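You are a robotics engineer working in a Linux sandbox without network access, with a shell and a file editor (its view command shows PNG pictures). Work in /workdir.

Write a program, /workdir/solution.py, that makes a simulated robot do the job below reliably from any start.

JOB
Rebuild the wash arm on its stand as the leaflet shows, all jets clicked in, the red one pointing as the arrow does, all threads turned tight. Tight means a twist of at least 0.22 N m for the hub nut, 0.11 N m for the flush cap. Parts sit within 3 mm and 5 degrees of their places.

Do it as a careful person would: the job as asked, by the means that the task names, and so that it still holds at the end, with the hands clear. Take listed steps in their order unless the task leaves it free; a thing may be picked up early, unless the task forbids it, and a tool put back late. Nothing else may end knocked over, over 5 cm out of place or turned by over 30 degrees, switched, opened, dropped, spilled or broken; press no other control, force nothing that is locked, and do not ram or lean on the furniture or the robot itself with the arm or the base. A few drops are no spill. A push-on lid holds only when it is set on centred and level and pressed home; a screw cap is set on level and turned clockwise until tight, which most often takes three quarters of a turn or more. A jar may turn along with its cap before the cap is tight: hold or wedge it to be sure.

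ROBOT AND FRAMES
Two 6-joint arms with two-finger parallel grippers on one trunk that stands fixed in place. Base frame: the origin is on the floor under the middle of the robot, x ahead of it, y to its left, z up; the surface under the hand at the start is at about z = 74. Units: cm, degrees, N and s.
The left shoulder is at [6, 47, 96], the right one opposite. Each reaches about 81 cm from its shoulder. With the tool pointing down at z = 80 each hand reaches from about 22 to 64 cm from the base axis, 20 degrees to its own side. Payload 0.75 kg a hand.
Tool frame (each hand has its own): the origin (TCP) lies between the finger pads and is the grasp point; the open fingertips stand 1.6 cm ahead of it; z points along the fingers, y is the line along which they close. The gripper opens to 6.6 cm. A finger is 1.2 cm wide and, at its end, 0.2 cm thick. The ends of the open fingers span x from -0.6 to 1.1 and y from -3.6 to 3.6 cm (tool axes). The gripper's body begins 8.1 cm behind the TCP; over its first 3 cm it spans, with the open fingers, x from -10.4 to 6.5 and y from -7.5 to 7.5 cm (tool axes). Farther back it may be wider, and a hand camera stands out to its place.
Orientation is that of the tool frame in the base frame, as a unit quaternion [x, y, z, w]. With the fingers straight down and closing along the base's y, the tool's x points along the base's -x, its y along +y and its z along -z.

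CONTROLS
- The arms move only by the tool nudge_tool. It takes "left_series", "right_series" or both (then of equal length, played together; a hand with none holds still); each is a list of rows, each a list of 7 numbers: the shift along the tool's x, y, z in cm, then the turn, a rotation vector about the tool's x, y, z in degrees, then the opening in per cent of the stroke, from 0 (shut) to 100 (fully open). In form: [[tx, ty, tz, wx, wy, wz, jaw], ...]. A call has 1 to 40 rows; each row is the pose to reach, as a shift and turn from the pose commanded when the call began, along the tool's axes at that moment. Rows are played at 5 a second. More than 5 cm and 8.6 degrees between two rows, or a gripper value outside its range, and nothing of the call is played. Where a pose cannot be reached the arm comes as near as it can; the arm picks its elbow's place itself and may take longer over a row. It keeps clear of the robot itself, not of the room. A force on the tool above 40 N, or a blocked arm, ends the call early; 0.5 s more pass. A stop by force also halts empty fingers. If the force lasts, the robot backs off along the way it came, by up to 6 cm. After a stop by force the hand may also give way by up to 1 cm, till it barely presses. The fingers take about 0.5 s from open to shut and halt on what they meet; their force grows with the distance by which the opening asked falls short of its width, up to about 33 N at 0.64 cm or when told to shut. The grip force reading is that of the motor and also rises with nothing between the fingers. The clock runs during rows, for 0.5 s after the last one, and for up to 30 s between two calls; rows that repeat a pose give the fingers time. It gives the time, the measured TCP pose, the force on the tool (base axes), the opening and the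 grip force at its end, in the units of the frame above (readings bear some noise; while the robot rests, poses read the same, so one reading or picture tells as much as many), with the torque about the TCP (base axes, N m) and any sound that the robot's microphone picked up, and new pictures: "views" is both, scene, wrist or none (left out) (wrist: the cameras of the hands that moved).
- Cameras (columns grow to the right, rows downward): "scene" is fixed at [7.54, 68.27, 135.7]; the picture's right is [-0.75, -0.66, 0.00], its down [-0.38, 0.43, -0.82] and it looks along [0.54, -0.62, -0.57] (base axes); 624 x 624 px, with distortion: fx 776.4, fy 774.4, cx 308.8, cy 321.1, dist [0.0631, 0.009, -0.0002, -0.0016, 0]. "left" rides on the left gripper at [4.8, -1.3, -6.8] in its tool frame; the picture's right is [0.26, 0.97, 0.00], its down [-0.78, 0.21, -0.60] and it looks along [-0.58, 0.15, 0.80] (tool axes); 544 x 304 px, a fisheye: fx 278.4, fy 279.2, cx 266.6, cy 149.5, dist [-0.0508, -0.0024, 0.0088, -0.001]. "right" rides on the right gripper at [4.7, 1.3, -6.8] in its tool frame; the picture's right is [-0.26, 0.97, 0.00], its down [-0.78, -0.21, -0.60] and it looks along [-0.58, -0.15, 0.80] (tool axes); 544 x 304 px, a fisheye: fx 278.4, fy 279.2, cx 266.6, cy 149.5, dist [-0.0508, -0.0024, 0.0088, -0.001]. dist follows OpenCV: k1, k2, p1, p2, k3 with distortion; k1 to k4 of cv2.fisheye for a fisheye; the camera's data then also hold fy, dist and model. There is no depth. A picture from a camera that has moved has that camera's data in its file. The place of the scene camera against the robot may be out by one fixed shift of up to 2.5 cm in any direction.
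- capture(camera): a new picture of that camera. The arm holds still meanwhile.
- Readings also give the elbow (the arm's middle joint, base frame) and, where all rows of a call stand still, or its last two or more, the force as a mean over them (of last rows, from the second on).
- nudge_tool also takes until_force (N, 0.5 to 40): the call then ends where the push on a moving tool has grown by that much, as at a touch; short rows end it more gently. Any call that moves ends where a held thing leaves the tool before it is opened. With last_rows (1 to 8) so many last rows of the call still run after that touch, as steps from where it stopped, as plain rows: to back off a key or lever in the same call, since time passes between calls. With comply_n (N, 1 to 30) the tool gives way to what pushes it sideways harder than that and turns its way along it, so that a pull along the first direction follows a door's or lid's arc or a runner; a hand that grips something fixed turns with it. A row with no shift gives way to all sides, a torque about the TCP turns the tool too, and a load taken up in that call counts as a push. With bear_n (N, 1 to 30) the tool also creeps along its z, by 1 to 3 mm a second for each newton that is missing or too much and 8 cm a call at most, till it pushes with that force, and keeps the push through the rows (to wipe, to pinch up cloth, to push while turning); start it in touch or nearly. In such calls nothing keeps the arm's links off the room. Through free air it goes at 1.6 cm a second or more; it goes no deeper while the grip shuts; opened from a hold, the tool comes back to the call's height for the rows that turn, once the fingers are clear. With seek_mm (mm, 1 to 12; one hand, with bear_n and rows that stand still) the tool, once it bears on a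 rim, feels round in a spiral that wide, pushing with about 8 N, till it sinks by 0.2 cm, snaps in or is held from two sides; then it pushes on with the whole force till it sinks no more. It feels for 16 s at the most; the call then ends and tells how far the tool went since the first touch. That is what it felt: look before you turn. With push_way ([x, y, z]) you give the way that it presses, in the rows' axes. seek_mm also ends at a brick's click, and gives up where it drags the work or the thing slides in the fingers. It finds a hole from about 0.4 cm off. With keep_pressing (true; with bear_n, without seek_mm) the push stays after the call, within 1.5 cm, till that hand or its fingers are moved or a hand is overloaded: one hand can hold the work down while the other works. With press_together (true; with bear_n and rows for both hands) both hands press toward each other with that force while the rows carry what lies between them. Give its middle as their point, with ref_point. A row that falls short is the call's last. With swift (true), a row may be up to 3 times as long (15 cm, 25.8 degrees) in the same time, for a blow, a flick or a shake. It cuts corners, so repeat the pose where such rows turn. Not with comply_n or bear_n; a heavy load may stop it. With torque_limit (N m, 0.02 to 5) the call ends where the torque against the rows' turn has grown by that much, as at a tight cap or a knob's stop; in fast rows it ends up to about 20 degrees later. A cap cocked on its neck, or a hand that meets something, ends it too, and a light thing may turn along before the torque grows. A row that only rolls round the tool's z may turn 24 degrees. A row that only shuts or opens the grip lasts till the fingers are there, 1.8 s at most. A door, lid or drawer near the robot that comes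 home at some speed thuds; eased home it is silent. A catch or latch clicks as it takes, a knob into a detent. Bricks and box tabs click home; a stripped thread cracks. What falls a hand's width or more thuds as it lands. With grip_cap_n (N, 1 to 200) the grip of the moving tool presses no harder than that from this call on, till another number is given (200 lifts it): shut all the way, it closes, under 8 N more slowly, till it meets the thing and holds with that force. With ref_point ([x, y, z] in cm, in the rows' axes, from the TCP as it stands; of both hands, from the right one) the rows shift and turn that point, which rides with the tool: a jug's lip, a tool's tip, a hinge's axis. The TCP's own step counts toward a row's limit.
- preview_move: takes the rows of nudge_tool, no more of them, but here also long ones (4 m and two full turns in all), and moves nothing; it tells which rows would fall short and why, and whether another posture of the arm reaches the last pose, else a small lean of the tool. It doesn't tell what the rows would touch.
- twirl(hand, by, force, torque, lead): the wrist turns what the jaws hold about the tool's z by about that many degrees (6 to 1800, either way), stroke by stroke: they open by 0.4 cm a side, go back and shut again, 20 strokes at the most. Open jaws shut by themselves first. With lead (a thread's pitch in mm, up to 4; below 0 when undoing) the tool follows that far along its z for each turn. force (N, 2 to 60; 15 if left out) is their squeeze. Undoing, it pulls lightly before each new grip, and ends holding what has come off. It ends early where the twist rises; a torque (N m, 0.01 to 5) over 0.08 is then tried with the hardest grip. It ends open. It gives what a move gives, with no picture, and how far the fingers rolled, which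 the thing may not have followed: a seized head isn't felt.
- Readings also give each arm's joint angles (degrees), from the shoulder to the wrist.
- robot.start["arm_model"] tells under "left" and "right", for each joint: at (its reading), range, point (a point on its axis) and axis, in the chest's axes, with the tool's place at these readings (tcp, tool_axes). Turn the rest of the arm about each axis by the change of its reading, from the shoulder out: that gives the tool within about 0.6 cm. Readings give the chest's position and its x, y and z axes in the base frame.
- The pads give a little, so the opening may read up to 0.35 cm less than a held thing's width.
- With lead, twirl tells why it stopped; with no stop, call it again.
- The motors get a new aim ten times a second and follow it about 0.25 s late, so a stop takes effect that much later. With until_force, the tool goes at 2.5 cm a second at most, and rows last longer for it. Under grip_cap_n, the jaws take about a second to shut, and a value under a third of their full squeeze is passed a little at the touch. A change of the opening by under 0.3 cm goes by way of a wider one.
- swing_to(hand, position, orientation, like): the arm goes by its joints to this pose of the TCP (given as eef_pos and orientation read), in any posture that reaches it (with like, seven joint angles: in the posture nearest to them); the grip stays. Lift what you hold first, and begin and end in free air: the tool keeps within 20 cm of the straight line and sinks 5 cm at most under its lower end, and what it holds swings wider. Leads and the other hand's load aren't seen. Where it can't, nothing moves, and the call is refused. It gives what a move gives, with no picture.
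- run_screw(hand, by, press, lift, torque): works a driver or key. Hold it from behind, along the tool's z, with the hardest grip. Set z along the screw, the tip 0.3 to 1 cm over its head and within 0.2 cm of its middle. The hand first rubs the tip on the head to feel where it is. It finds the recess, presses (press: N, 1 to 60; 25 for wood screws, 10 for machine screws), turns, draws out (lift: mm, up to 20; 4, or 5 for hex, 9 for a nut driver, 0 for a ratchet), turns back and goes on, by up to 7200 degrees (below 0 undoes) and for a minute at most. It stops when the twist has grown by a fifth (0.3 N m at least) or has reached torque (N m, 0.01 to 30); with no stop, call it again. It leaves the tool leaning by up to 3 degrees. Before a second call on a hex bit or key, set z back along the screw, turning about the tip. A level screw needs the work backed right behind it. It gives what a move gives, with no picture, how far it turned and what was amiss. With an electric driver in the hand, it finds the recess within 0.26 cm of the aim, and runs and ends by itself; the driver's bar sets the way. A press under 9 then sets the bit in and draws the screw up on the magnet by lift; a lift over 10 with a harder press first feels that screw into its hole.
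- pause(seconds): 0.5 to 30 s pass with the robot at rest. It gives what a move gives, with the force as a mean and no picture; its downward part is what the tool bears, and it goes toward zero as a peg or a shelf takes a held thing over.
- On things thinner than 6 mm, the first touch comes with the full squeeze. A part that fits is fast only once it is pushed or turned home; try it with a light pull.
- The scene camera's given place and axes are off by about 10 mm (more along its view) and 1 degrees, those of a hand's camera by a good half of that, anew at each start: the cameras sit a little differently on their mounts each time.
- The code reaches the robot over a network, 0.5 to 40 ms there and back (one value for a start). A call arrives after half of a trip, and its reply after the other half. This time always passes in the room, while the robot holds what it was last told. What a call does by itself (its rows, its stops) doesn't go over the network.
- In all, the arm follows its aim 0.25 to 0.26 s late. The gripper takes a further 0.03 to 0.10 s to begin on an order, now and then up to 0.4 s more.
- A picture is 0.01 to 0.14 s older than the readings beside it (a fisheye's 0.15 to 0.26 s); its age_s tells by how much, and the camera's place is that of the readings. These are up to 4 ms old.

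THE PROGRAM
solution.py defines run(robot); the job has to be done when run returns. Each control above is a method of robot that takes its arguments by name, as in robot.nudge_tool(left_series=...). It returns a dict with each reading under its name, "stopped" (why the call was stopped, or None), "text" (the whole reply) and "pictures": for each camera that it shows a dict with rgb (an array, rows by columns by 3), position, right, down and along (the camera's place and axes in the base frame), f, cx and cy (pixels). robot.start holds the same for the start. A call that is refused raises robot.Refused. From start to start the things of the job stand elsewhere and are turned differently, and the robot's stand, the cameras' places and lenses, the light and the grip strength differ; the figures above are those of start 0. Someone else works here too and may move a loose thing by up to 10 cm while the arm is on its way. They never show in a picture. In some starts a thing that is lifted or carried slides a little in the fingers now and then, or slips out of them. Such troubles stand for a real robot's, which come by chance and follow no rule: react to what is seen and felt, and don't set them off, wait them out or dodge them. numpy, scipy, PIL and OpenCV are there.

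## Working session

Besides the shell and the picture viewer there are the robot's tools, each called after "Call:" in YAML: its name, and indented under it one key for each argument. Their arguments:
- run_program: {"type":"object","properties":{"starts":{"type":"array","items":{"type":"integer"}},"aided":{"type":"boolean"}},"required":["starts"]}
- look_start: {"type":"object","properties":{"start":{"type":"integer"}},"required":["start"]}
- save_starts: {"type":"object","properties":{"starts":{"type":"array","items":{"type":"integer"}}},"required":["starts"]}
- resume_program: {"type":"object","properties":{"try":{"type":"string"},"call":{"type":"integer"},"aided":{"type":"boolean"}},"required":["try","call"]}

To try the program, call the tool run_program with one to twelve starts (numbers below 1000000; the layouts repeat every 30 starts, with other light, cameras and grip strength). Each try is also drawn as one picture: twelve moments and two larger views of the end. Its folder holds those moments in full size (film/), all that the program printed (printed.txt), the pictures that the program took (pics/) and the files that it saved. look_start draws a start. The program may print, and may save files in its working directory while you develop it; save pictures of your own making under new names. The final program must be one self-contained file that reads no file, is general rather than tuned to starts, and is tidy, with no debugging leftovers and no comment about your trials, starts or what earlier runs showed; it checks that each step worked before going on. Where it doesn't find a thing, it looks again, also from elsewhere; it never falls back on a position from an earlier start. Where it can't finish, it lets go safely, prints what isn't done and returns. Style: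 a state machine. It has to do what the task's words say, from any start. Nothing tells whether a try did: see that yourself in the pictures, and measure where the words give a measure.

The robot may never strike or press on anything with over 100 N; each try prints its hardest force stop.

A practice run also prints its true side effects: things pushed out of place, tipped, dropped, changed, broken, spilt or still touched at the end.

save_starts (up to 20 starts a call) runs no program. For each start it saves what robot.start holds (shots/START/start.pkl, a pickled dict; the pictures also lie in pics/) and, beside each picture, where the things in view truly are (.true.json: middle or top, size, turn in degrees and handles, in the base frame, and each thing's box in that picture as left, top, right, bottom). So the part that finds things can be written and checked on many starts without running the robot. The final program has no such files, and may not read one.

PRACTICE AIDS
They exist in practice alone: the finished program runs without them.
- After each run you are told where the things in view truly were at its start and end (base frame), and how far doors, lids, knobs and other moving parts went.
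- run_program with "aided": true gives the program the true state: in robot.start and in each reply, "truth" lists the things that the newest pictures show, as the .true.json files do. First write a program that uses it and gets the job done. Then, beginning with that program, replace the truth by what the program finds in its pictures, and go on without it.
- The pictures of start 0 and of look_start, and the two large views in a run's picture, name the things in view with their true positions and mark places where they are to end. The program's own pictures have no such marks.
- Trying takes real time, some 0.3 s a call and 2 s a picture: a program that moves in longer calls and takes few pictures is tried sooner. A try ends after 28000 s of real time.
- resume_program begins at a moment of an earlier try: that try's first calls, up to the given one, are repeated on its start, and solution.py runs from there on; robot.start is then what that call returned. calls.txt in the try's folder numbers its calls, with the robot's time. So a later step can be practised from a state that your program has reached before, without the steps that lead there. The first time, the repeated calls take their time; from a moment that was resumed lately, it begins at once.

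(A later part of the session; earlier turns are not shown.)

```bash
cd /workdir && sed -n 1,420p src/h_job.py
```

```text
# ---------------------------------------------------------------- the job

# Poses of the left hand's survey, mirrored for the right: x, y, z, yaw, pitch, roll and the opening.
# The last two, with the fingers half shut, serve the calibration.
SURVEY = [(43, 10, 97, -145, -10, -5, STROKE), (50, 22, 92, -90, -15, 0, STROKE), (56, 29, 94, -65, -10, -5, STROKE),
          (54, 23, 93, -60, -5, 0, STROKE), (30, 3, 94, -15, -15, 0, STROKE), (30, 32, 94, -15, -10, -5, STROKE),
          (56, 37, 94, 25, 0, 0, STROKE), (57, 39, 95, 55, -10, 0, STROKE), (53, 35, 94, 70, -15, 0, STROKE),
          (46, 32, 94, 135, -15, -5, STROKE), (44, 24, 88, 10, 12, 15, 2.5), (42, 18, 86, -50, 10, -15, 2.5)]
HOVER, PECK = 0.35, 0.6
MOST_SETBACKS = 6


class Job:
    """The state machine: each state is a method that gives the next state."""

    def __init__(self, robot):
        self.robot, self.arms = robot, [Arm(robot, side) for side in SIGN]
        self.things, self.doubted, self.fitted = [], set(), {}
        self.setbacks, self.moves = Counter(), Counter()
        self.arm, self.seat, self.ground = self.arms[0], SEATS[0], None
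        self.part = self.grasp = self.held = self.origin = self.purpose = None
        self.shift = self.spots = self.spin = None

    def run(self):
        state = self.survey
        while state:
            state = self.step(state)
        undone = [seat.kind.name for seat in SEATS if seat not in self.fitted]
        print("Not done: " + ", ".join(undone) if undone else "The wash arm is rebuilt.")

    def step(self, state):
        try:
            return state()
        except (Trouble, self.robot.Refused, np.linalg.LinAlgError) as trouble:
            print(f"{self.seat.kind.name}, {state.__name__}: {trouble}")
            self.setbacks.update([self.seat, self.part])
            return self.recover if self.setbacks[self.seat] <= MOST_SETBACKS + 3 else None

    # ---- what is known

    def known(self, kind):
        return [thing for thing in self.things if thing.kind is kind]

    def loose(self, *kinds):
        return [thing for thing in self.things if thing.kind in kinds and thing not in self.fitted.values()]

    def others(self, *things):
        return [thing for thing in self.things if thing not in things]

    @property
    def stand(self):
        return self.known(STAND)[0]

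    def place(self, height=0.0):
        """The point at this height over the stand's foot on the axis of the present seat."""
        return self.stand.pose.place([self.seat.x, 0, height])

    def move_stand(self, pose):
        """Takes the stand, with all that is fitted on it, to be at this pose."""
        self.stand.pose = pose
        for seat, part in self.fitted.items():
            part.pose = pose @ flat(seat.x, 0, 0, seat.height)

    def at_seat(self):
        """Whether the part was last known to be on its seat's axis."""
        return norm((self.part.pose.p - self.place())[:2]) < 0.5 and self.part.pose.p[2] > TABLE + 3

    # ---- looking

    def use(self, arm):
        """Makes room for an arm."""
        self.arm = arm
        for other in self.arms:
            if other is not arm:
                other.park()

    def tour(self, poses):
        views = []
        for arm in self.arms:
            self.use(arm)
            arm.travel(arm.reachable(arm.tool + Z * max(0.0, 93 - arm.tool.p[2])))
            s = SIGN[arm.side]
            for x, y, z, yaw, pitch, roll, opening in poses:
                arm.go(Pose((x, y * s, z), downward(yaw * s, pitch, roll * s)), opening=opening, step=4.0)
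                arm.resync()
                views.append(arm.look())
        return views

    def inspect(self, point, distance, sides=(-45, 45)):
        """Pictures of a place from several sides, by the nearer hand."""
        self.use(min(self.arms, key=lambda arm: arm.distance(point) - 8 * (arm is self.arm)))
        arm, views = self.arm, []
        for side in sides:
            tool = viewpoint(arm, point, arm.bearing(point) + side, distance, cloud_of(self.things))
            if tool:
                arm.travel(tool, STROKE)
                views.append(arm.look())
        return views

    def see_stand(self, views, slack):
        """Refits the stand, which may be off by slack, by the thing that carries the present seat."""
        carrier = self.known(self.seat.carrier)[0]
        self.move_stand(flat(*self.stand.pose.p[:2], self.stand.pose.yaw))
        before = carrier.pose
        carrier.expect((slack, slack, 0.1, 0.3, 0.3, 4 * slack), pivot=before.local(self.place(DECK)))
        score = refit(carrier, views, self.things)
        motion, carrier.pose = carrier.pose @ before.inverse(), before
        if score < 0.35:
            self.doubted.add(self.stand)
            raise Trouble("the stand isn't where it was")
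        self.move_stand(motion @ self.stand.pose)

    def see_part(self, view):
        """Refits the loose part."""
        part, before = self.part, self.part.pose
        tilt = 0.5 if before.tilt < 1 else 3.0
        part.expect((0.2, 0.2, 0.06, tilt, tilt, 1.0 if part.kind is WASH_ARM else 5.0))
        refit(part, [view], self.things)
        if merit(part, [view], self.things) < 0.4:
            part.pose = before
            raise Trouble(f"the {part.kind.name} isn't where it was")

    def see_on_seat(self, part, seat, views, heights):
        """Fits a part from these heights over its seat. Gives its pose in the seat's frame, if it shows there."""
        frame, tries = self.stand.pose @ flat(seat.x, 0, 0, seat.height), []
        for height in heights:
            guess = Thing(part.kind, frame + Z * height, (0.1, 0.1, 0.4, 1.5, 1.5, 1.0 if part.kind is WASH_ARM else 6.0))
            refit(guess, views, self.others(part))
            tries.append(guess)
        best = best_of(tries, lambda guess: merit(guess, views, self.others(part)))[0]
        return frame.inverse() @ best.pose if best.score > 0.35 else None

    def see_held(self, view):
        """Refits the part between the fingers, where it may have slid."""
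        part = self.part
        part.pose = view.tool @ self.held
        spread = (0.2, 0.03, 0.12, 1.0, 4.0, 3.0 if part.kind in (DRIVE_JET, WASH_ARM) else 1.0)
        part.expect(spread, view.tool.R, self.held.local([PAD_MIDDLE, 0, FINGERTIP - 0.5]))
        if refit(part, [view], ()) < 0.25:
            raise Trouble(f"the {part.kind.name} doesn't show between the fingers")
        self.held = view.tool.inverse() @ part.pose

    # ---- handling

    def grip(self):
        """Shuts the fingers on the part and checks that they have it."""
        self.arm.grip(0.0)
        if abs(self.arm.width + 0.1 - 2 * GRIPS[self.part.kind].radius) > 0.4:
            raise Trouble(f"the fingers have shut to {self.arm.width} cm on the {self.part.kind.name}")

    def release(self, play=0.5):
        self.arm.grip(2 * (GRIPS[self.part.kind].radius + play))
        self.held = None

    def reach_for(self, see):
        """Brings the open fingers round the thing to be gripped, looking on the way."""
        arm, part, grasp = self.arm, self.part, self.grasp

        def over(rise):
            tool = part.pose @ grasp.held.inverse()
            return tool + way_out(tool) * rise
        tips = grasp.tool.place([PAD_MIDDLE, 0, FINGERTIP])[2]
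        rise = min(2.5, part.cloud[:, 2].max() - tips + 0.4)
        arm.travel(arm.reachable(over(rise + 4.5)), grasp.opening)
        see(arm.look())
        arm.go(arm.reachable(over(rise + 1.5)))
        for attempt in range(4):
            arm.land(over(rise), 0.12, 3)
            if attempt < 2:
                see(arm.look())
            if attempt or norm((over(rise).p - arm.tool.p)[:2]) < 0.2:
                arm.sink(over(0))
                if (abs(arm.tool.local(over(0).p)) < (0.25, 0.35, 0.22)).all() or attempt == 3:
                    break
                arm.go(arm.reachable(over(rise + 0.5)), step=1.0)

    def carry(self, goal):
        """Takes the held part up, across and down to a tool pose; the wash arm is kept level."""
        arm = self.arm
        if self.part.kind is not WASH_ARM:
            return arm.travel(arm.reachable(goal))
        path = swept(arm, *[tool + Z * (TRAVEL_HEIGHT + 1 - tool.p[2]) for tool in (arm.tool, goal)])
        if path is None:
            raise Trouble("the wash arm can't be kept level on its way")
        arm.go(*path, arm.reachable(goal), step=2.0)
        arm.resync()

    def tool_at(self, height, aside=0 * Z):
        """The tool's pose that has the held part at this height over the present seat."""
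        return self.stand.pose @ flat(self.seat.x, 0, self.spin, height) @ self.held.inverse() + aside

    def height(self):
        return self.stand.pose.local(self.arm.tool.place(self.held.p))[2]

    # ---- states: finding things and deciding

    def survey(self):
        self.things = take_stock(self.tour(SURVEY))
        self.doubted = {thing for thing in self.loose(*PARTS) if thing.pose.tilt > 1}
        return self.choose

    def search(self):
        """Looks over the whole counter anew for all that isn't fitted."""
        views = self.tour(SURVEY[:-2])
        if not self.fitted:
            self.things = []
        elif self.stand in self.doubted:
            self.refind_stand(views, COUNTER)
        self.things, self.doubted = self.others(*self.loose(WASH_ARM, *PARTS)), set()
        for kind, count in INVENTORY.items():
            if len(self.known(kind)) < count:
                self.things += find(kind, views, COUNTER, self.things, count - len(self.known(kind)))
        if not (self.known(STAND) and self.loose(self.seat.kind)):
            raise Trouble(f"the stand or the {self.seat.kind.name} is nowhere to be seen")
        return self.choose

    def refind_stand(self, views, area):
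        found = find(STAND, views, area, self.others(self.stand, *self.fitted.values()))
        if found:
            pose = found[0].pose
            self.move_stand(pose @ flat(0, 0, 180 * (abs(wrap(pose.yaw - self.stand.pose.yaw)) > 90), 0))
            self.doubted.discard(self.stand)
        return found

    def look_again(self):
        """Looks for a thing in doubt from nearby, then from farther off."""
        thing = self.stand if self.stand in self.doubted else self.part
        for distance, reach, sides in ((17, 4, (-45, 45)), (26, 15, (-70, 0, 70)))[thing is self.stand:]:
            views, area = self.inspect(thing.middle, distance, sides), around(thing.middle, reach)
            if thing is self.stand:
                if self.refind_stand(views, area):
                    return self.choose
            elif views:
                if self.near_seat(views):
                    self.doubted.discard(thing)
                    return self.choose
                for found in find(thing.kind, views, area, self.others(thing)):
                    moved, thing.pose = norm(found.middle - thing.middle), found.pose
                    if distance < 20 or moved < 1:
                        self.doubted.discard(thing)
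                    return self.choose
        return self.search

    def near_seat(self, views):
        """Whether a part that was lost near its seat shows on it, at whatever height."""
        part, seat = self.part, self.seat
        if part.kind is not seat.kind or norm((part.pose.p - self.place())[:2]) > 3:
            return False
        off = self.see_on_seat(part, seat, views, np.arange(0, seat.entry - seat.height, 1.0))
        if off:
            part.pose = self.stand.pose @ flat(seat.x, 0, 0, seat.height) @ off
        return off is not None

    def choose(self):
        """Takes up the next step of the leaflet."""
        seats = [seat for seat in SEATS if seat not in self.fitted]
        if not seats:
            return self.review if self.setbacks[self.seat] <= MOST_SETBACKS else self.finish
        self.seat = seats[0]
        if self.setbacks[self.seat] > MOST_SETBACKS:
            return self.finish
        if not (self.known(STAND) and self.loose(self.seat.kind)):
            return self.search
        if self.stand in self.doubted:
            return self.look_again
        self.shift, self.ground = plan_drag(self.arms, self.stand, seats, self.loose(WASH_ARM, *BOARDS, *PARTS))
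        reach = UPRIGHT_REACH + 1.5 + 12 * math.sin(math.radians(GRIPS[self.seat.kind].lean))
        if (min(arm.distance(self.place()) for arm in self.arms) < reach
                and (self.fitted or self.moves[STAND] > 1 or norm(self.shift) < 3)):
            self.shift, self.ground = 0 * Z, footprint(self.stand.pose, 16, 1.6)
        blocking = in_the_way(self.loose(*PARTS), self.ground) if self.shift.any() or self.seat.kind is WASH_ARM else []
        if blocking:
            self.part = max(blocking, key=lambda thing: thing.axis[2])
            return self.look_again if self.unsure() else self.plan_clearing
        if self.shift.any():
            return self.drag
        self.part = min(self.loose(self.seat.kind), key=self.effort)
        return self.look_again if self.unsure() else self.plan_fitting

    def effort(self, part):
        """Parts that stand upright within reach of the seat's arm are taken first."""
        arm = min(self.arms, key=lambda arm: arm.distance(self.place()))
        return 0.3 * part.pose.tilt + max(arm.distance(part.middle), 50) + 20 * self.setbacks[part] - 60 * (part is self.part)

    def unsure(self):
        return self.part in self.doubted

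    def plan_fitting(self):
        self.grasp = plan_fit(self.arms, self.part, self.seat, self.stand.pose, self.others(self.part))
        if self.grasp is None:
            return self.plan_clearing
        self.purpose, self.spots = self.insert, []
        return self.pick

    def plan_clearing(self):
        """Plans to set the part down at a free spot from which it can be fitted, upright if that can be."""
        part, others = self.part, self.others(self.part)
        self.moves[part] += 1
        if self.moves[part] > 6 or part.kind is WASH_ARM:
            raise Trouble(f"there is no way to fit the {part.kind.name} from where it is")
        seat = next(seat for seat in SEATS if seat.kind is part.kind and seat not in self.fitted)
        place = self.stand.pose.place([seat.x, 0, 0]) + self.shift
        fitter = min(self.arms, key=lambda arm: arm.distance(place))
        taken_points = np.r_[cloud_of(others), self.ground]
        for arms, upright in (([fitter], True), (self.arms, True), (self.arms, False)):
            self.spots = free_spots(arms, taken_points, (place + part.middle) / 2)
            if not upright:
                self.spots = beds(arms, part.kind, self.spots[:30], others)
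            self.grasp = plan_rest(self.arms, part, self.spots, others)
            if self.grasp:
                self.purpose = self.put_down
                return self.pick
        raise Trouble(f"the {part.kind.name} can't be gripped where it is")

    # ---- states: moving things

    def drag(self):
        """Draws the stand over the counter, by its collar or by the wash arm's hub."""
        self.moves[STAND] += 1
        self.part = self.fitted.get(SEATS[1], self.stand)
        self.grasp, shift = plan_haul(self.arms, self.stand, self.part, self.shift, self.others(self.part))
        if self.grasp is None or self.moves[STAND] > 8:
            raise Trouble("the stand can't be brought within reach")
        arm = self.grasp.arm
        self.use(arm)
        self.reach_for(lambda view: self.see_stand([view], 0.3))
        self.grip()
        start, held, force = arm.tool, arm.tool.inverse() @ self.stand.pose, 8.0
        way, length = shift / norm(shift), norm(shift)
        for _ in range(int(length) + 10):
            gone = (arm.tool.p - start.p) @ way
            if gone > length - 0.7:
                break
            aim = start + way * min(length, gone + 2.0)
            pull = (aim.p - arm.tool.p) * [1, 1, 0]
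            stopped = arm.play([arm.pushing(arm.joints(aim), pull / norm(pull) * force + 4 * Z)] * 3)
            force = min(15.0, max(2.0, force - 3 if stopped else force + 0.8 * ((aim.p - arm.tool.p) @ way - 0.5)))
            if arm.width < 3:
                break
            self.move_stand(flat(*arm.tool.place(held.p)[:2], self.stand.pose.yaw))
        arm.relax()
        self.release(0.85)
        arm.withdraw(8.0)
        self.doubted.add(self.stand)
        return self.choose

    def pick(self):
        arm, part = self.grasp.arm, self.part
        self.use(arm)
        arm.snapped = False
        self.reach_for(self.see_part)
        self.grip()
        self.origin, held = part.pose, arm.tool.inverse() @ part.pose
        point = held.place(Z * GRIPS[part.kind].heights[0])
        self.held = held.turned(swing(held.R[:, 2], held.R[:, 2] * [1, 0, 1] / norm(held.R[::2, 2])), point) + -point * Y
        if part.kind in THREADS and self.at_seat():
            self.spin = (self.stand.pose.inverse() @ part.pose).yaw
            return self.screw
        arm.go(arm.reachable(arm.tool + Z * 3.5), step=0.7)
        arm.resync()
        self.see_held(arm.look())
        return self.purpose

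    def resting_place(self):
        """Where to leave the held part: at a planned spot, at any free one, or where it was taken from."""
        arm, part = self.arm, self.part
        if part.kind is not WASH_ARM:
            ground = footprint(self.stand.pose, 24, 13) if self.stand in self.doubted else self.ground
            anywhere = free_spots([arm], np.r_[cloud_of(self.others(part)), ground], arm.tool.p, 20)
            for spots in (self.spots, anywhere, [(*spot, yaw) for spot in anywhere[:5] for yaw in range(0, 360, 60)]):
                pose = stowing(arm, part.kind, self.held, spots, self.others(part))[1]
                if pose:
                    return pose
        return self.origin

    def put_down(self):
        arm, part, pose = self.arm, self.part, self.resting_place()
        self.carry(pose @ self.held.inverse() + Z * 3)
        self.see_held(arm.look())
        goal = pose @ self.held.inverse()
        arm.land(goal + Z * 0.4, 0.15, 2)
        arm.sink(goal + Z * -0.25)
        arm.relax()
        part.pose = pose
        self.release()
        arm.withdraw(5.0)
        if pose.tilt > 1:
            self.doubted.add(part)
        return self.choose

    # ---- states: fitting a part

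    def insert(self):
        """Brings the held part over its seat, lines it up by sight and tries whether it enters."""
        arm, seat = self.arm, self.seat
        tool = fitting(arm, seat, self.stand.pose, self.held, self.others(self.part), arm.tool)[1]
        if tool is None:
            raise Trouble(f"the {seat.kind.name} can't be fitted as it is held")
        self.spin = (self.stand.pose.inverse() @ tool @ self.held).yaw
        if seat.kind is WASH_ARM and abs(self.spin) > 90:
            self.move_stand(self.stand.pose @ flat(0, 0, 180, 0))
            self.spin = 0.0
        self.carry(self.tool_at(seat.entry + 4.0))
        self.sight(0.6)
        arm.go(arm.reachable(self.tool_at(seat.entry + 2.0)))
        for aside in np.r_[[0 * Z] * 2, circle(4) * 0.1]:
            for _ in range(4):
                arm.land(self.tool_at(seat.entry + HOVER, aside), 0.05)
                self.sight(0.15)
                if norm((self.tool_at(seat.entry + HOVER, aside).place(self.held.p) - arm.tool.place(self.held.p))[:2]) < 0.07:
                    break
            arm.sink(self.tool_at(seat.entry - PECK, aside))
            if self.height() < seat.entry - PECK / 2:
                return self.screw if seat.kind in THREADS else self.click if seat.kind in (JET, DRIVE_JET) else self.lower
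            arm.go(arm.reachable(self.tool_at(seat.entry + 1.5)), step=0.7)
            arm.resync()
        raise Trouble(f"the {seat.kind.name} doesn't go on")
```

```bash
cd /workdir && sed -n 420,560p src/h_job.py; cat src/d_shapes.py
```

```text
    def sight(self, slack):
        view = self.arm.look()
        self.see_held(view)
        self.see_stand([view], slack)

    def lower(self):
        """Slides the bush, the wash arm or the washer down the spindle, and rocks it where it catches."""
        arm, seat = self.arm, self.seat
        for rock in (0, 0, 2, -2, 4, -4):
            arm.go(self.tool_at(seat.height - 0.4).turned(turn(Z * rock), self.place()), step=0.4, relax=False)
            if self.height() < seat.height + 0.25:
                arm.relax()
                self.release()
                return self.check
        raise Trouble(f"the {seat.kind.name} sticks on the spindle")

    def click(self):
        """Presses the jet till it snaps in, and lets go while still pressing."""
        arm = self.arm
        for force in (5, 8, 11, 14, 18):
            arm.press(force)
            if arm.snapped:
                arm.press(4)
                arm.grip(2 * (GRIPS[self.part.kind].radius + 0.4))
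                if arm.snapped:
                    self.held = None
                    return self.check
                self.grip()
        raise Trouble(f"the {self.seat.kind.name} doesn't click in")

    def screw(self):
        """Turns the nut or the cap down, stroke by stroke, and tightens it."""
        arm, seat, thread = self.arm, self.seat, THREADS[self.seat.kind]
        arm.go(self.tool_at(seat.height + 0.2), step=0.3, relax=False)
        height, grip = self.height(), GRIPS[seat.kind]
        self.part.pose, self.held = arm.tool @ self.held, None
        arm.relax()

        def round_by(angle, lead):
            """Readings along a turn about the seat's axis, clockwise from above."""
            start = flat(*self.place()[:2], arm.tool.yaw, self.place(height)[2]) @ Pose((0, 0, 0), turn(Z * 180) @ DOWN)
            start = start @ Pose((-PAD_MIDDLE, 0, grip.beyond - FINGERTIP - grip.heights[0]))
            return [arm.joints(start.turned(turn(-Z * a), self.place()) + -Z * lead * a / 360)
                    for a in np.linspace(0, angle, 2 + int(abs(angle) / 7.9))[1:]]
        for _ in range(14):
            before = arm.q[5]
            stopped = arm.play([arm.pushing(q, -1.5 * Z) for q in round_by(ROLL_RANGE - before, thread.pitch)],
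                               torque_limit=0.12)
            height = max(seat.height, height - thread.pitch * (arm.q[5] - before) / 360)
            while stopped and arm.twist < thread.twist and arm.q[5] < ROLL_RANGE + 10:
                arm.run([arm.command + np.eye(6)[5] * np.clip(0.5 + 7 * (thread.twist - arm.twist), 1.0, 3.0)])
            tight = arm.twist >= thread.twist
            arm.relax()
            if tight:
                self.release()
                return self.check
            arm.grip(2 * (grip.radius + 0.7))
            arm.follow(round_by(-ROLL_RANGE - arm.q[5], 0.0))
            self.grip()
        raise Trouble(f"the {seat.kind.name} doesn't get tight")

    def sits(self, part, seat, views):
        """Whether the views show a part at home on its seat; where they show it off, its pose is noted."""
        off = self.see_on_seat(part, seat, views, [0.0])
        if off is None:
            self.doubted.add(part)
            return False
        part.pose = self.stand.pose @ flat(seat.x, 0, 0, seat.height) @ off
        askew = abs(off.yaw) if part.kind in (WASH_ARM, DRIVE_JET) else 0.0
        return norm(off.p[:2]) < 0.3 and off.p[2] < 0.32 and max(off.tilt, askew) < 3.5

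    def check(self):
        """Draws the hand back and looks whether the part sits."""
        arm, part, seat = self.arm, self.part, self.seat
        arm.withdraw(5.0)
        part.pose = self.stand.pose @ flat(seat.x, 0, 0, seat.height)
        views = [arm.look()]
        self.see_stand(views, 0.4)
        if not self.sits(part, seat, views):
            views = self.inspect(part.middle, 15)
            self.see_stand(views, 0.4)
            if not self.sits(part, seat, views):
                raise Trouble(f"the {part.kind.name} doesn't sit")
        self.doubted.discard(part)
        self.fitted[seat] = part
        self.move_stand(flat(*self.stand.pose.p[:2], self.stand.pose.yaw))
        return self.choose

    # ---- states: ending and setbacks

    def review(self):
        """Looks along the wash arm once more, whether its caps and jets are all still in place."""
        if self.stand in self.doubted:
            return self.look_again
        for side in (-1, 1):
            views = self.inspect(self.stand.pose.place([9.5 * side, 0, DECK]), 17, (-50, 0, 50))
            for self.seat, self.part in list(self.fitted.items()):
                if self.seat.x * side > 0:
                    self.see_stand(views, 0.3)
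                    if not self.sits(self.part, self.seat, views):
                        del self.fitted[self.seat]
                        raise Trouble(f"the {self.part.kind.name} no longer sits")
        return self.finish

    def finish(self):
        for arm in self.arms:
            arm.park()

    def recover(self):
        """Gets the hand clear. A part that is still held is set down; one that isn't is looked for."""
        arm = self.arm
        arm.relax()
        if self.held is not None:
            self.part.pose = arm.tool @ self.held
            if arm.width > 0.8:
                arm.go(arm.reachable(arm.tool + Z * max(0.0, TRAVEL_HEIGHT - arm.tool.p[2])), step=0.7)
                arm.resync()
                return self.put_down
            self.part.pose.p[2] = min(self.part.pose.p[2], TABLE + (self.seat.height if self.at_seat() else 0))
        self.held = None
        arm.grip(min(STROKE, max(arm.opening, arm.width + 1.0)))
        arm.withdraw(5.0)
        if self.part in self.loose(WASH_ARM, *PARTS):
            self.doubted.add(self.part)
        return self.choose if self.things else self.survey


def run(robot):
    Job(robot).run()


# ---------------------------------------------------------------- shapes of the things

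def circle(count, start=0.0):
    a = start + (np.arange(count) + 0.5) * 2 * np.pi / count
    return np.c_[np.cos(a), np.sin(a), 0 * a]


def spaced(a, b, step):
    """Points on the line from a to b, each in the middle of its share."""
    count = max(2, int(round(norm(np.subtract(b, a)) / step)))
    return np.linspace(a, b, 2 * count + 1)[1::2]


class Shape:
    """A solid in a frame of its own, within the box from low to high.

    outline(eye) gives points on the edges that show from there, their tangents, their outward
    directions and their weights: 1 on the silhouette, CREASE on an edge between two visible faces.
    """

    CREASE = 0.5

    def crossing(self, points, eye):
        """Which lines of sight cross the box, and from what depth to what depth."""
        points, eye = self.frame.local(points), self.frame.local(eye)
        way = (eye - points) / np.linalg.norm(eye - points, axis=1)[:, None] + 1e-9
        a, b = (self.low - points) / way, (self.high - points) / way
        near, far = np.maximum(np.minimum(a, b).max(1), 0.06), np.maximum(a, b).min(1)
        return near < far, points + way * near[:, None], points + way * far[:, None]

    def hides(self, points, eye):
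        hit, near, far = self.crossing(points, eye)
        if hit.any():
            hit[hit] = self.inside(np.linspace(near[hit], far[hit], 14)).any(0)
        return hit


class Block(Shape):
    """A box; its edges are used up to the given distance from the corners."""

    def __init__(self, low, high, rounded=0.0):
        self.frame = Pose()
        self.corners = np.array([np.minimum(low, high), np.maximum(low, high)], float)
        self.low, self.high = self.corners[0] + 0.04, self.corners[1] - 0.04
        self.hulls = [np.array([[self.corners[i, 0], self.corners[j, 1], self.corners[k, 2]]
                                for i, j, k in np.ndindex(2, 2, 2)])]
        edges = []
        for axis, i, j in np.ndindex(2 if rounded else 3, 2, 2):
            along, first, second = np.roll(np.eye(3), -axis, 0)
            base = self.corners[i] * first + self.corners[j] * second
            ends = base + self.corners * along + np.outer([rounded, -rounded], along)
            edges += [(p, along, first * (2 * i - 1), second * (2 * j - 1))
                      for p in spaced(*ends, 0.35 + norm(ends[1] - ends[0]) / 40)]
        self.points, self.tangents, self.first, self.second = np.array(edges).transpose(1, 0, 2)
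        x, y, z = (np.linspace(a, b, 2 + int((b - a) / 0.45)) for a, b in self.corners.T)
        self.cloud = np.r_[np.stack(np.meshgrid(x, y, z[-1]), -1).reshape(-1, 3), self.hulls[0]]

    def hides(self, points, eye):
        return self.crossing(points, eye)[0]

    def outline(self, eye):
        a, b = (((eye - self.points) * face).sum(1) > 0 for face in (self.first, self.second))
        return self.points, self.tangents, self.first + self.second, (a ^ b) + self.CREASE * (a & b)


class Lathe(Shape):
    """A solid of revolution; its profile (r, z) runs counter-clockwise round its section."""

    CELL = 0.02

    def __init__(self, profile, at=(0, 0, 0), axis=Z):
        self.frame, self.profile = Pose(at, swing(Z, axis)), np.array(profile, float)
        radius, height = self.profile.max(0)
        self.low, self.high = np.array([-radius, -radius, 0]), np.array([radius, radius, height])
        self.count = int(12 + 12 * radius)
        self.steps = np.roll(self.profile, -1, 0) - self.profile
        self.normals = self.steps[:, ::-1] * [1, -1] / np.linalg.norm(self.steps, axis=1)[:, None]
        section = np.zeros((int(height / self.CELL) + 12, int(radius / self.CELL) + 6), np.uint8)
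        cv2.fillPoly(section, [np.round(self.profile / self.CELL).astype(np.int32) + [0, 5]], 1)
        self.section = cv2.erode(section, np.ones((5, 5), np.uint8)) > 0
        walls = [(a, a + step) for a, step in zip(self.profile, self.steps) if step[1] > 0]
        self.hulls = [self.frame.place(np.vstack([circle(20) * r + Z * z for r, z in wall])) for wall in walls]
        self.cloud = self.frame.place(np.vstack([circle(int(4 + 16 * r)) * r + Z * z for a, b in walls
                                                 for r, z in np.linspace(a, b, 2 + int((b - a)[1] / 0.45))]))
        self.flanks = np.array([(*p, *step, *n) for a, step, n in zip(self.profile, self.steps, self.normals)
                                if n[0] > 0.1 and norm(step) > 0.25 for p in spaced(a, a + step, 0.25)]
                               ).reshape(-1, 6)

    def inside(self, points):
        rows = np.clip(points[..., 2] / self.CELL + 5.5, 0, self.section.shape[0] - 1)
        columns = np.minimum(np.hypot(points[..., 0], points[..., 1]) / self.CELL + 0.5, self.section.shape[1] - 1)
        return self.section[rows.astype(int), columns.astype(int)]

    def outline(self, eye):
        eye = self.frame.local(eye)
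        reach, toward = math.hypot(eye[0], eye[1]) + 1e-9, math.atan2(eye[1], eye[0])
        out = circle(self.count, toward)

        def revolve(rz):
            return rz[:, 0, None, None] * out + rz[:, 1, None, None] * Z
        before = np.roll(self.normals, 1, 0)
        rims, first, second = revolve(self.profile), revolve(before), revolve(self.normals)
        a, b = (((eye - rims) * face).sum(-1) > 0 for face in (first, second))
        sharp = ((before * self.normals).sum(1) < 0.5)[:, None]
        weights = ((a ^ b) + self.CREASE * (a & b & sharp)) * (self.profile[:, :1] > 0)
        parts = [(rims.reshape(-1, 3), np.tile(out[:, [1, 0, 2]] * [-1, 1, 0], (len(rims), 1)),
                  (first + second).reshape(-1, 3), weights.ravel())]
        r, z, dr, dz, nr, nz = self.flanks.T[:, :, None]
        cosine = (r - nz * (eye[2] - z) / nr) / reach
        for sign in (1, -1):
            angle = toward + sign * np.arccos(np.clip(cosine, -1, 1))
            u = np.cos(angle) * X + np.sin(angle) * Y
            parts.append((u * r + Z * z, u * dr + Z * dz, u * nr + Z * nz, 1.0 * (abs(cosine[:, 0]) < 1)))
        points, tangents, outward, weights = (np.concatenate(column) for column in zip(*parts))
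        return self.frame.place(points), tangents @ self.frame.R.T, outward @ self.frame.R.T, weights


class Mouth(Shape):
    """The rim of a round hole in a face that looks up."""

    def __init__(self, at, radius):
        self.at, self.radius, self.hulls, self.cloud = np.array(at, float), radius, [], np.zeros((0, 3))

    def hides(self, points, eye):
        return np.zeros(len(points), bool)

    def outline(self, eye):
        out = circle(20)
        return self.at + out * self.radius, np.cross(Z, out), out, np.full(len(out), 1.0 * (eye[2] > self.at[2]))


class Kind(Shape):
    """A sort of thing: its shapes, with the origin in the middle of its underside, and its colour."""

    def __init__(self, name, colour, *shapes):
        self.name, self.colour, self.shapes, self.frame = name, colour, shapes, Pose()
        self.cloud = np.vstack([shape.cloud for shape in shapes])
        self.low, self.high = self.cloud.min(0), self.cloud.max(0)
        self.height, self.radius = self.high[2], shapes[0].high[0]
        self.middle = Z * self.height / 2

    def hides(self, points, eye):
        hit = self.crossing(points, eye)[0]
        if hit.any():
            hit[hit] = np.any([shape.hides(points[hit], eye) for shape in self.shapes], 0)
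        return hit

    def outline(self, eye):
        columns = [np.concatenate(column) for column in zip(*[shape.outline(eye) for shape in self.shapes])]
        shown = columns[3] > 0
        shown[shown] = ~self.hides(columns[0][shown], eye)
        return [column[shown] for column in columns]


def tube(inner, outer, height, at=(0, 0, 0), axis=Z):
    return Lathe([(inner, 0), (outer, 0), (outer, height), (inner, height)], at, axis)


BAR_TOP, HUB_TOP, STUD_TOP, STUD_X, HOLE_X = 1.73, 2.72, 3.3, 14.32, (-10.5, -7.5, -4.5, 4.5, 7.5, 10.5)
ARROW = np.array([12.1, 0.0, BAR_TOP])
PLATE_TOP, COLLAR_TOP, CRADLE_TOP, LUG_TOP, SPINDLE_TOP = 0.92, 3.09, 3.98, 4.94, 9.13
BOARD_TOP, STEM = 0.63, 0.77

JET = Kind("spray jet", "blue",
           Lathe([(0, 0), (0.4, 0), (0.4, STEM), (0.77, STEM), (0.77, 2.01), (0.38, 2.74), (0, 2.74)]))
DRIVE_JET = Kind("drive jet", "red",
                 Lathe([(0, 0), (0.4, 0), (0.4, STEM), (0.77, STEM), (0.77, 2.06), (0.39, 2.36), (0, 2.36)]),
                 tube(0, 0.3, 1.62, Z * 1.87, turn(X * 70) @ Z))
CAP = Kind("flush cap", "dark", Lathe([(0, 0), (1.31, 0), (1.31, 1.56), (1.19, 2.05), (0, 2.05)]))
NUT = Kind("hub nut", "yellow", Lathe([(0, 0), (1.62, 0), (1.62, 1.67), (1.57, 1.91), (0, 1.91)]))
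WASHER = Kind("thrust washer", "yellow", tube(0.6, 1.52, 0.73))
BUSH = Kind("bearing bush", None,
            Lathe([(0.48, 0), (1.58, 0), (1.58, 0.82), (0.78, 0.82), (0.78, 2.91), (0.48, 2.91)]))
WASH_ARM = Kind("wash arm", None,
                tube(0.82, 2.17, HUB_TOP),
                *[Block((s * 1.4, -1.6, 0), (s * 16, 1.6, BAR_TOP)) for s in (1, -1)],
                *[tube(0, 0.55, STUD_TOP - BAR_TOP, (s * STUD_X, 0, BAR_TOP)) for s in (1, -1)],
                *[Mouth((x, 0, BAR_TOP), 0.45) for x in HOLE_X])
STAND = Kind("stand", "navy",
             Block((-10.98, -4.46, 0), (10.98, 4.46, PLATE_TOP)),
             tube(0, 1.96, COLLAR_TOP - PLATE_TOP, Z * PLATE_TOP),
             tube(0, 0.46, SPINDLE_TOP - COLLAR_TOP, Z * COLLAR_TOP),
             *[Block((s * 8.46, -2.28, PLATE_TOP), (s * 9.59, 2.28, CRADLE_TOP)) for s in (1, -1)],
             *[Block((s * 8.46, t * 1.73, CRADLE_TOP), (s * 9.59, t * 2.28, LUG_TOP))
               for s in (1, -1) for t in (1, -1)])
ARM_BOARD = Kind("arm board", "green",
                 Block((-16.5, -9, 0), (16.5, 9, BOARD_TOP), 1.5),
                 *[Block((s * 8.57, -7.97, BOARD_TOP), (s * 9.43, -2.05, 1.16)) for s in (1, -1)])
JET_BOARD = Kind("jet board", None,
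                 Block((-10.5, -9, 0), (10.5, 9, BOARD_TOP), 1.5),
                 *[tube(0.5, 0.86, 1.06, (x, y, BOARD_TOP)) for x in (-7, -1.5) for y in (-5.5, 0, 5.5)])
BOARDS = (ARM_BOARD, JET_BOARD)
PARTS = (JET, DRIVE_JET, CAP, NUT, WASHER, BUSH)
```

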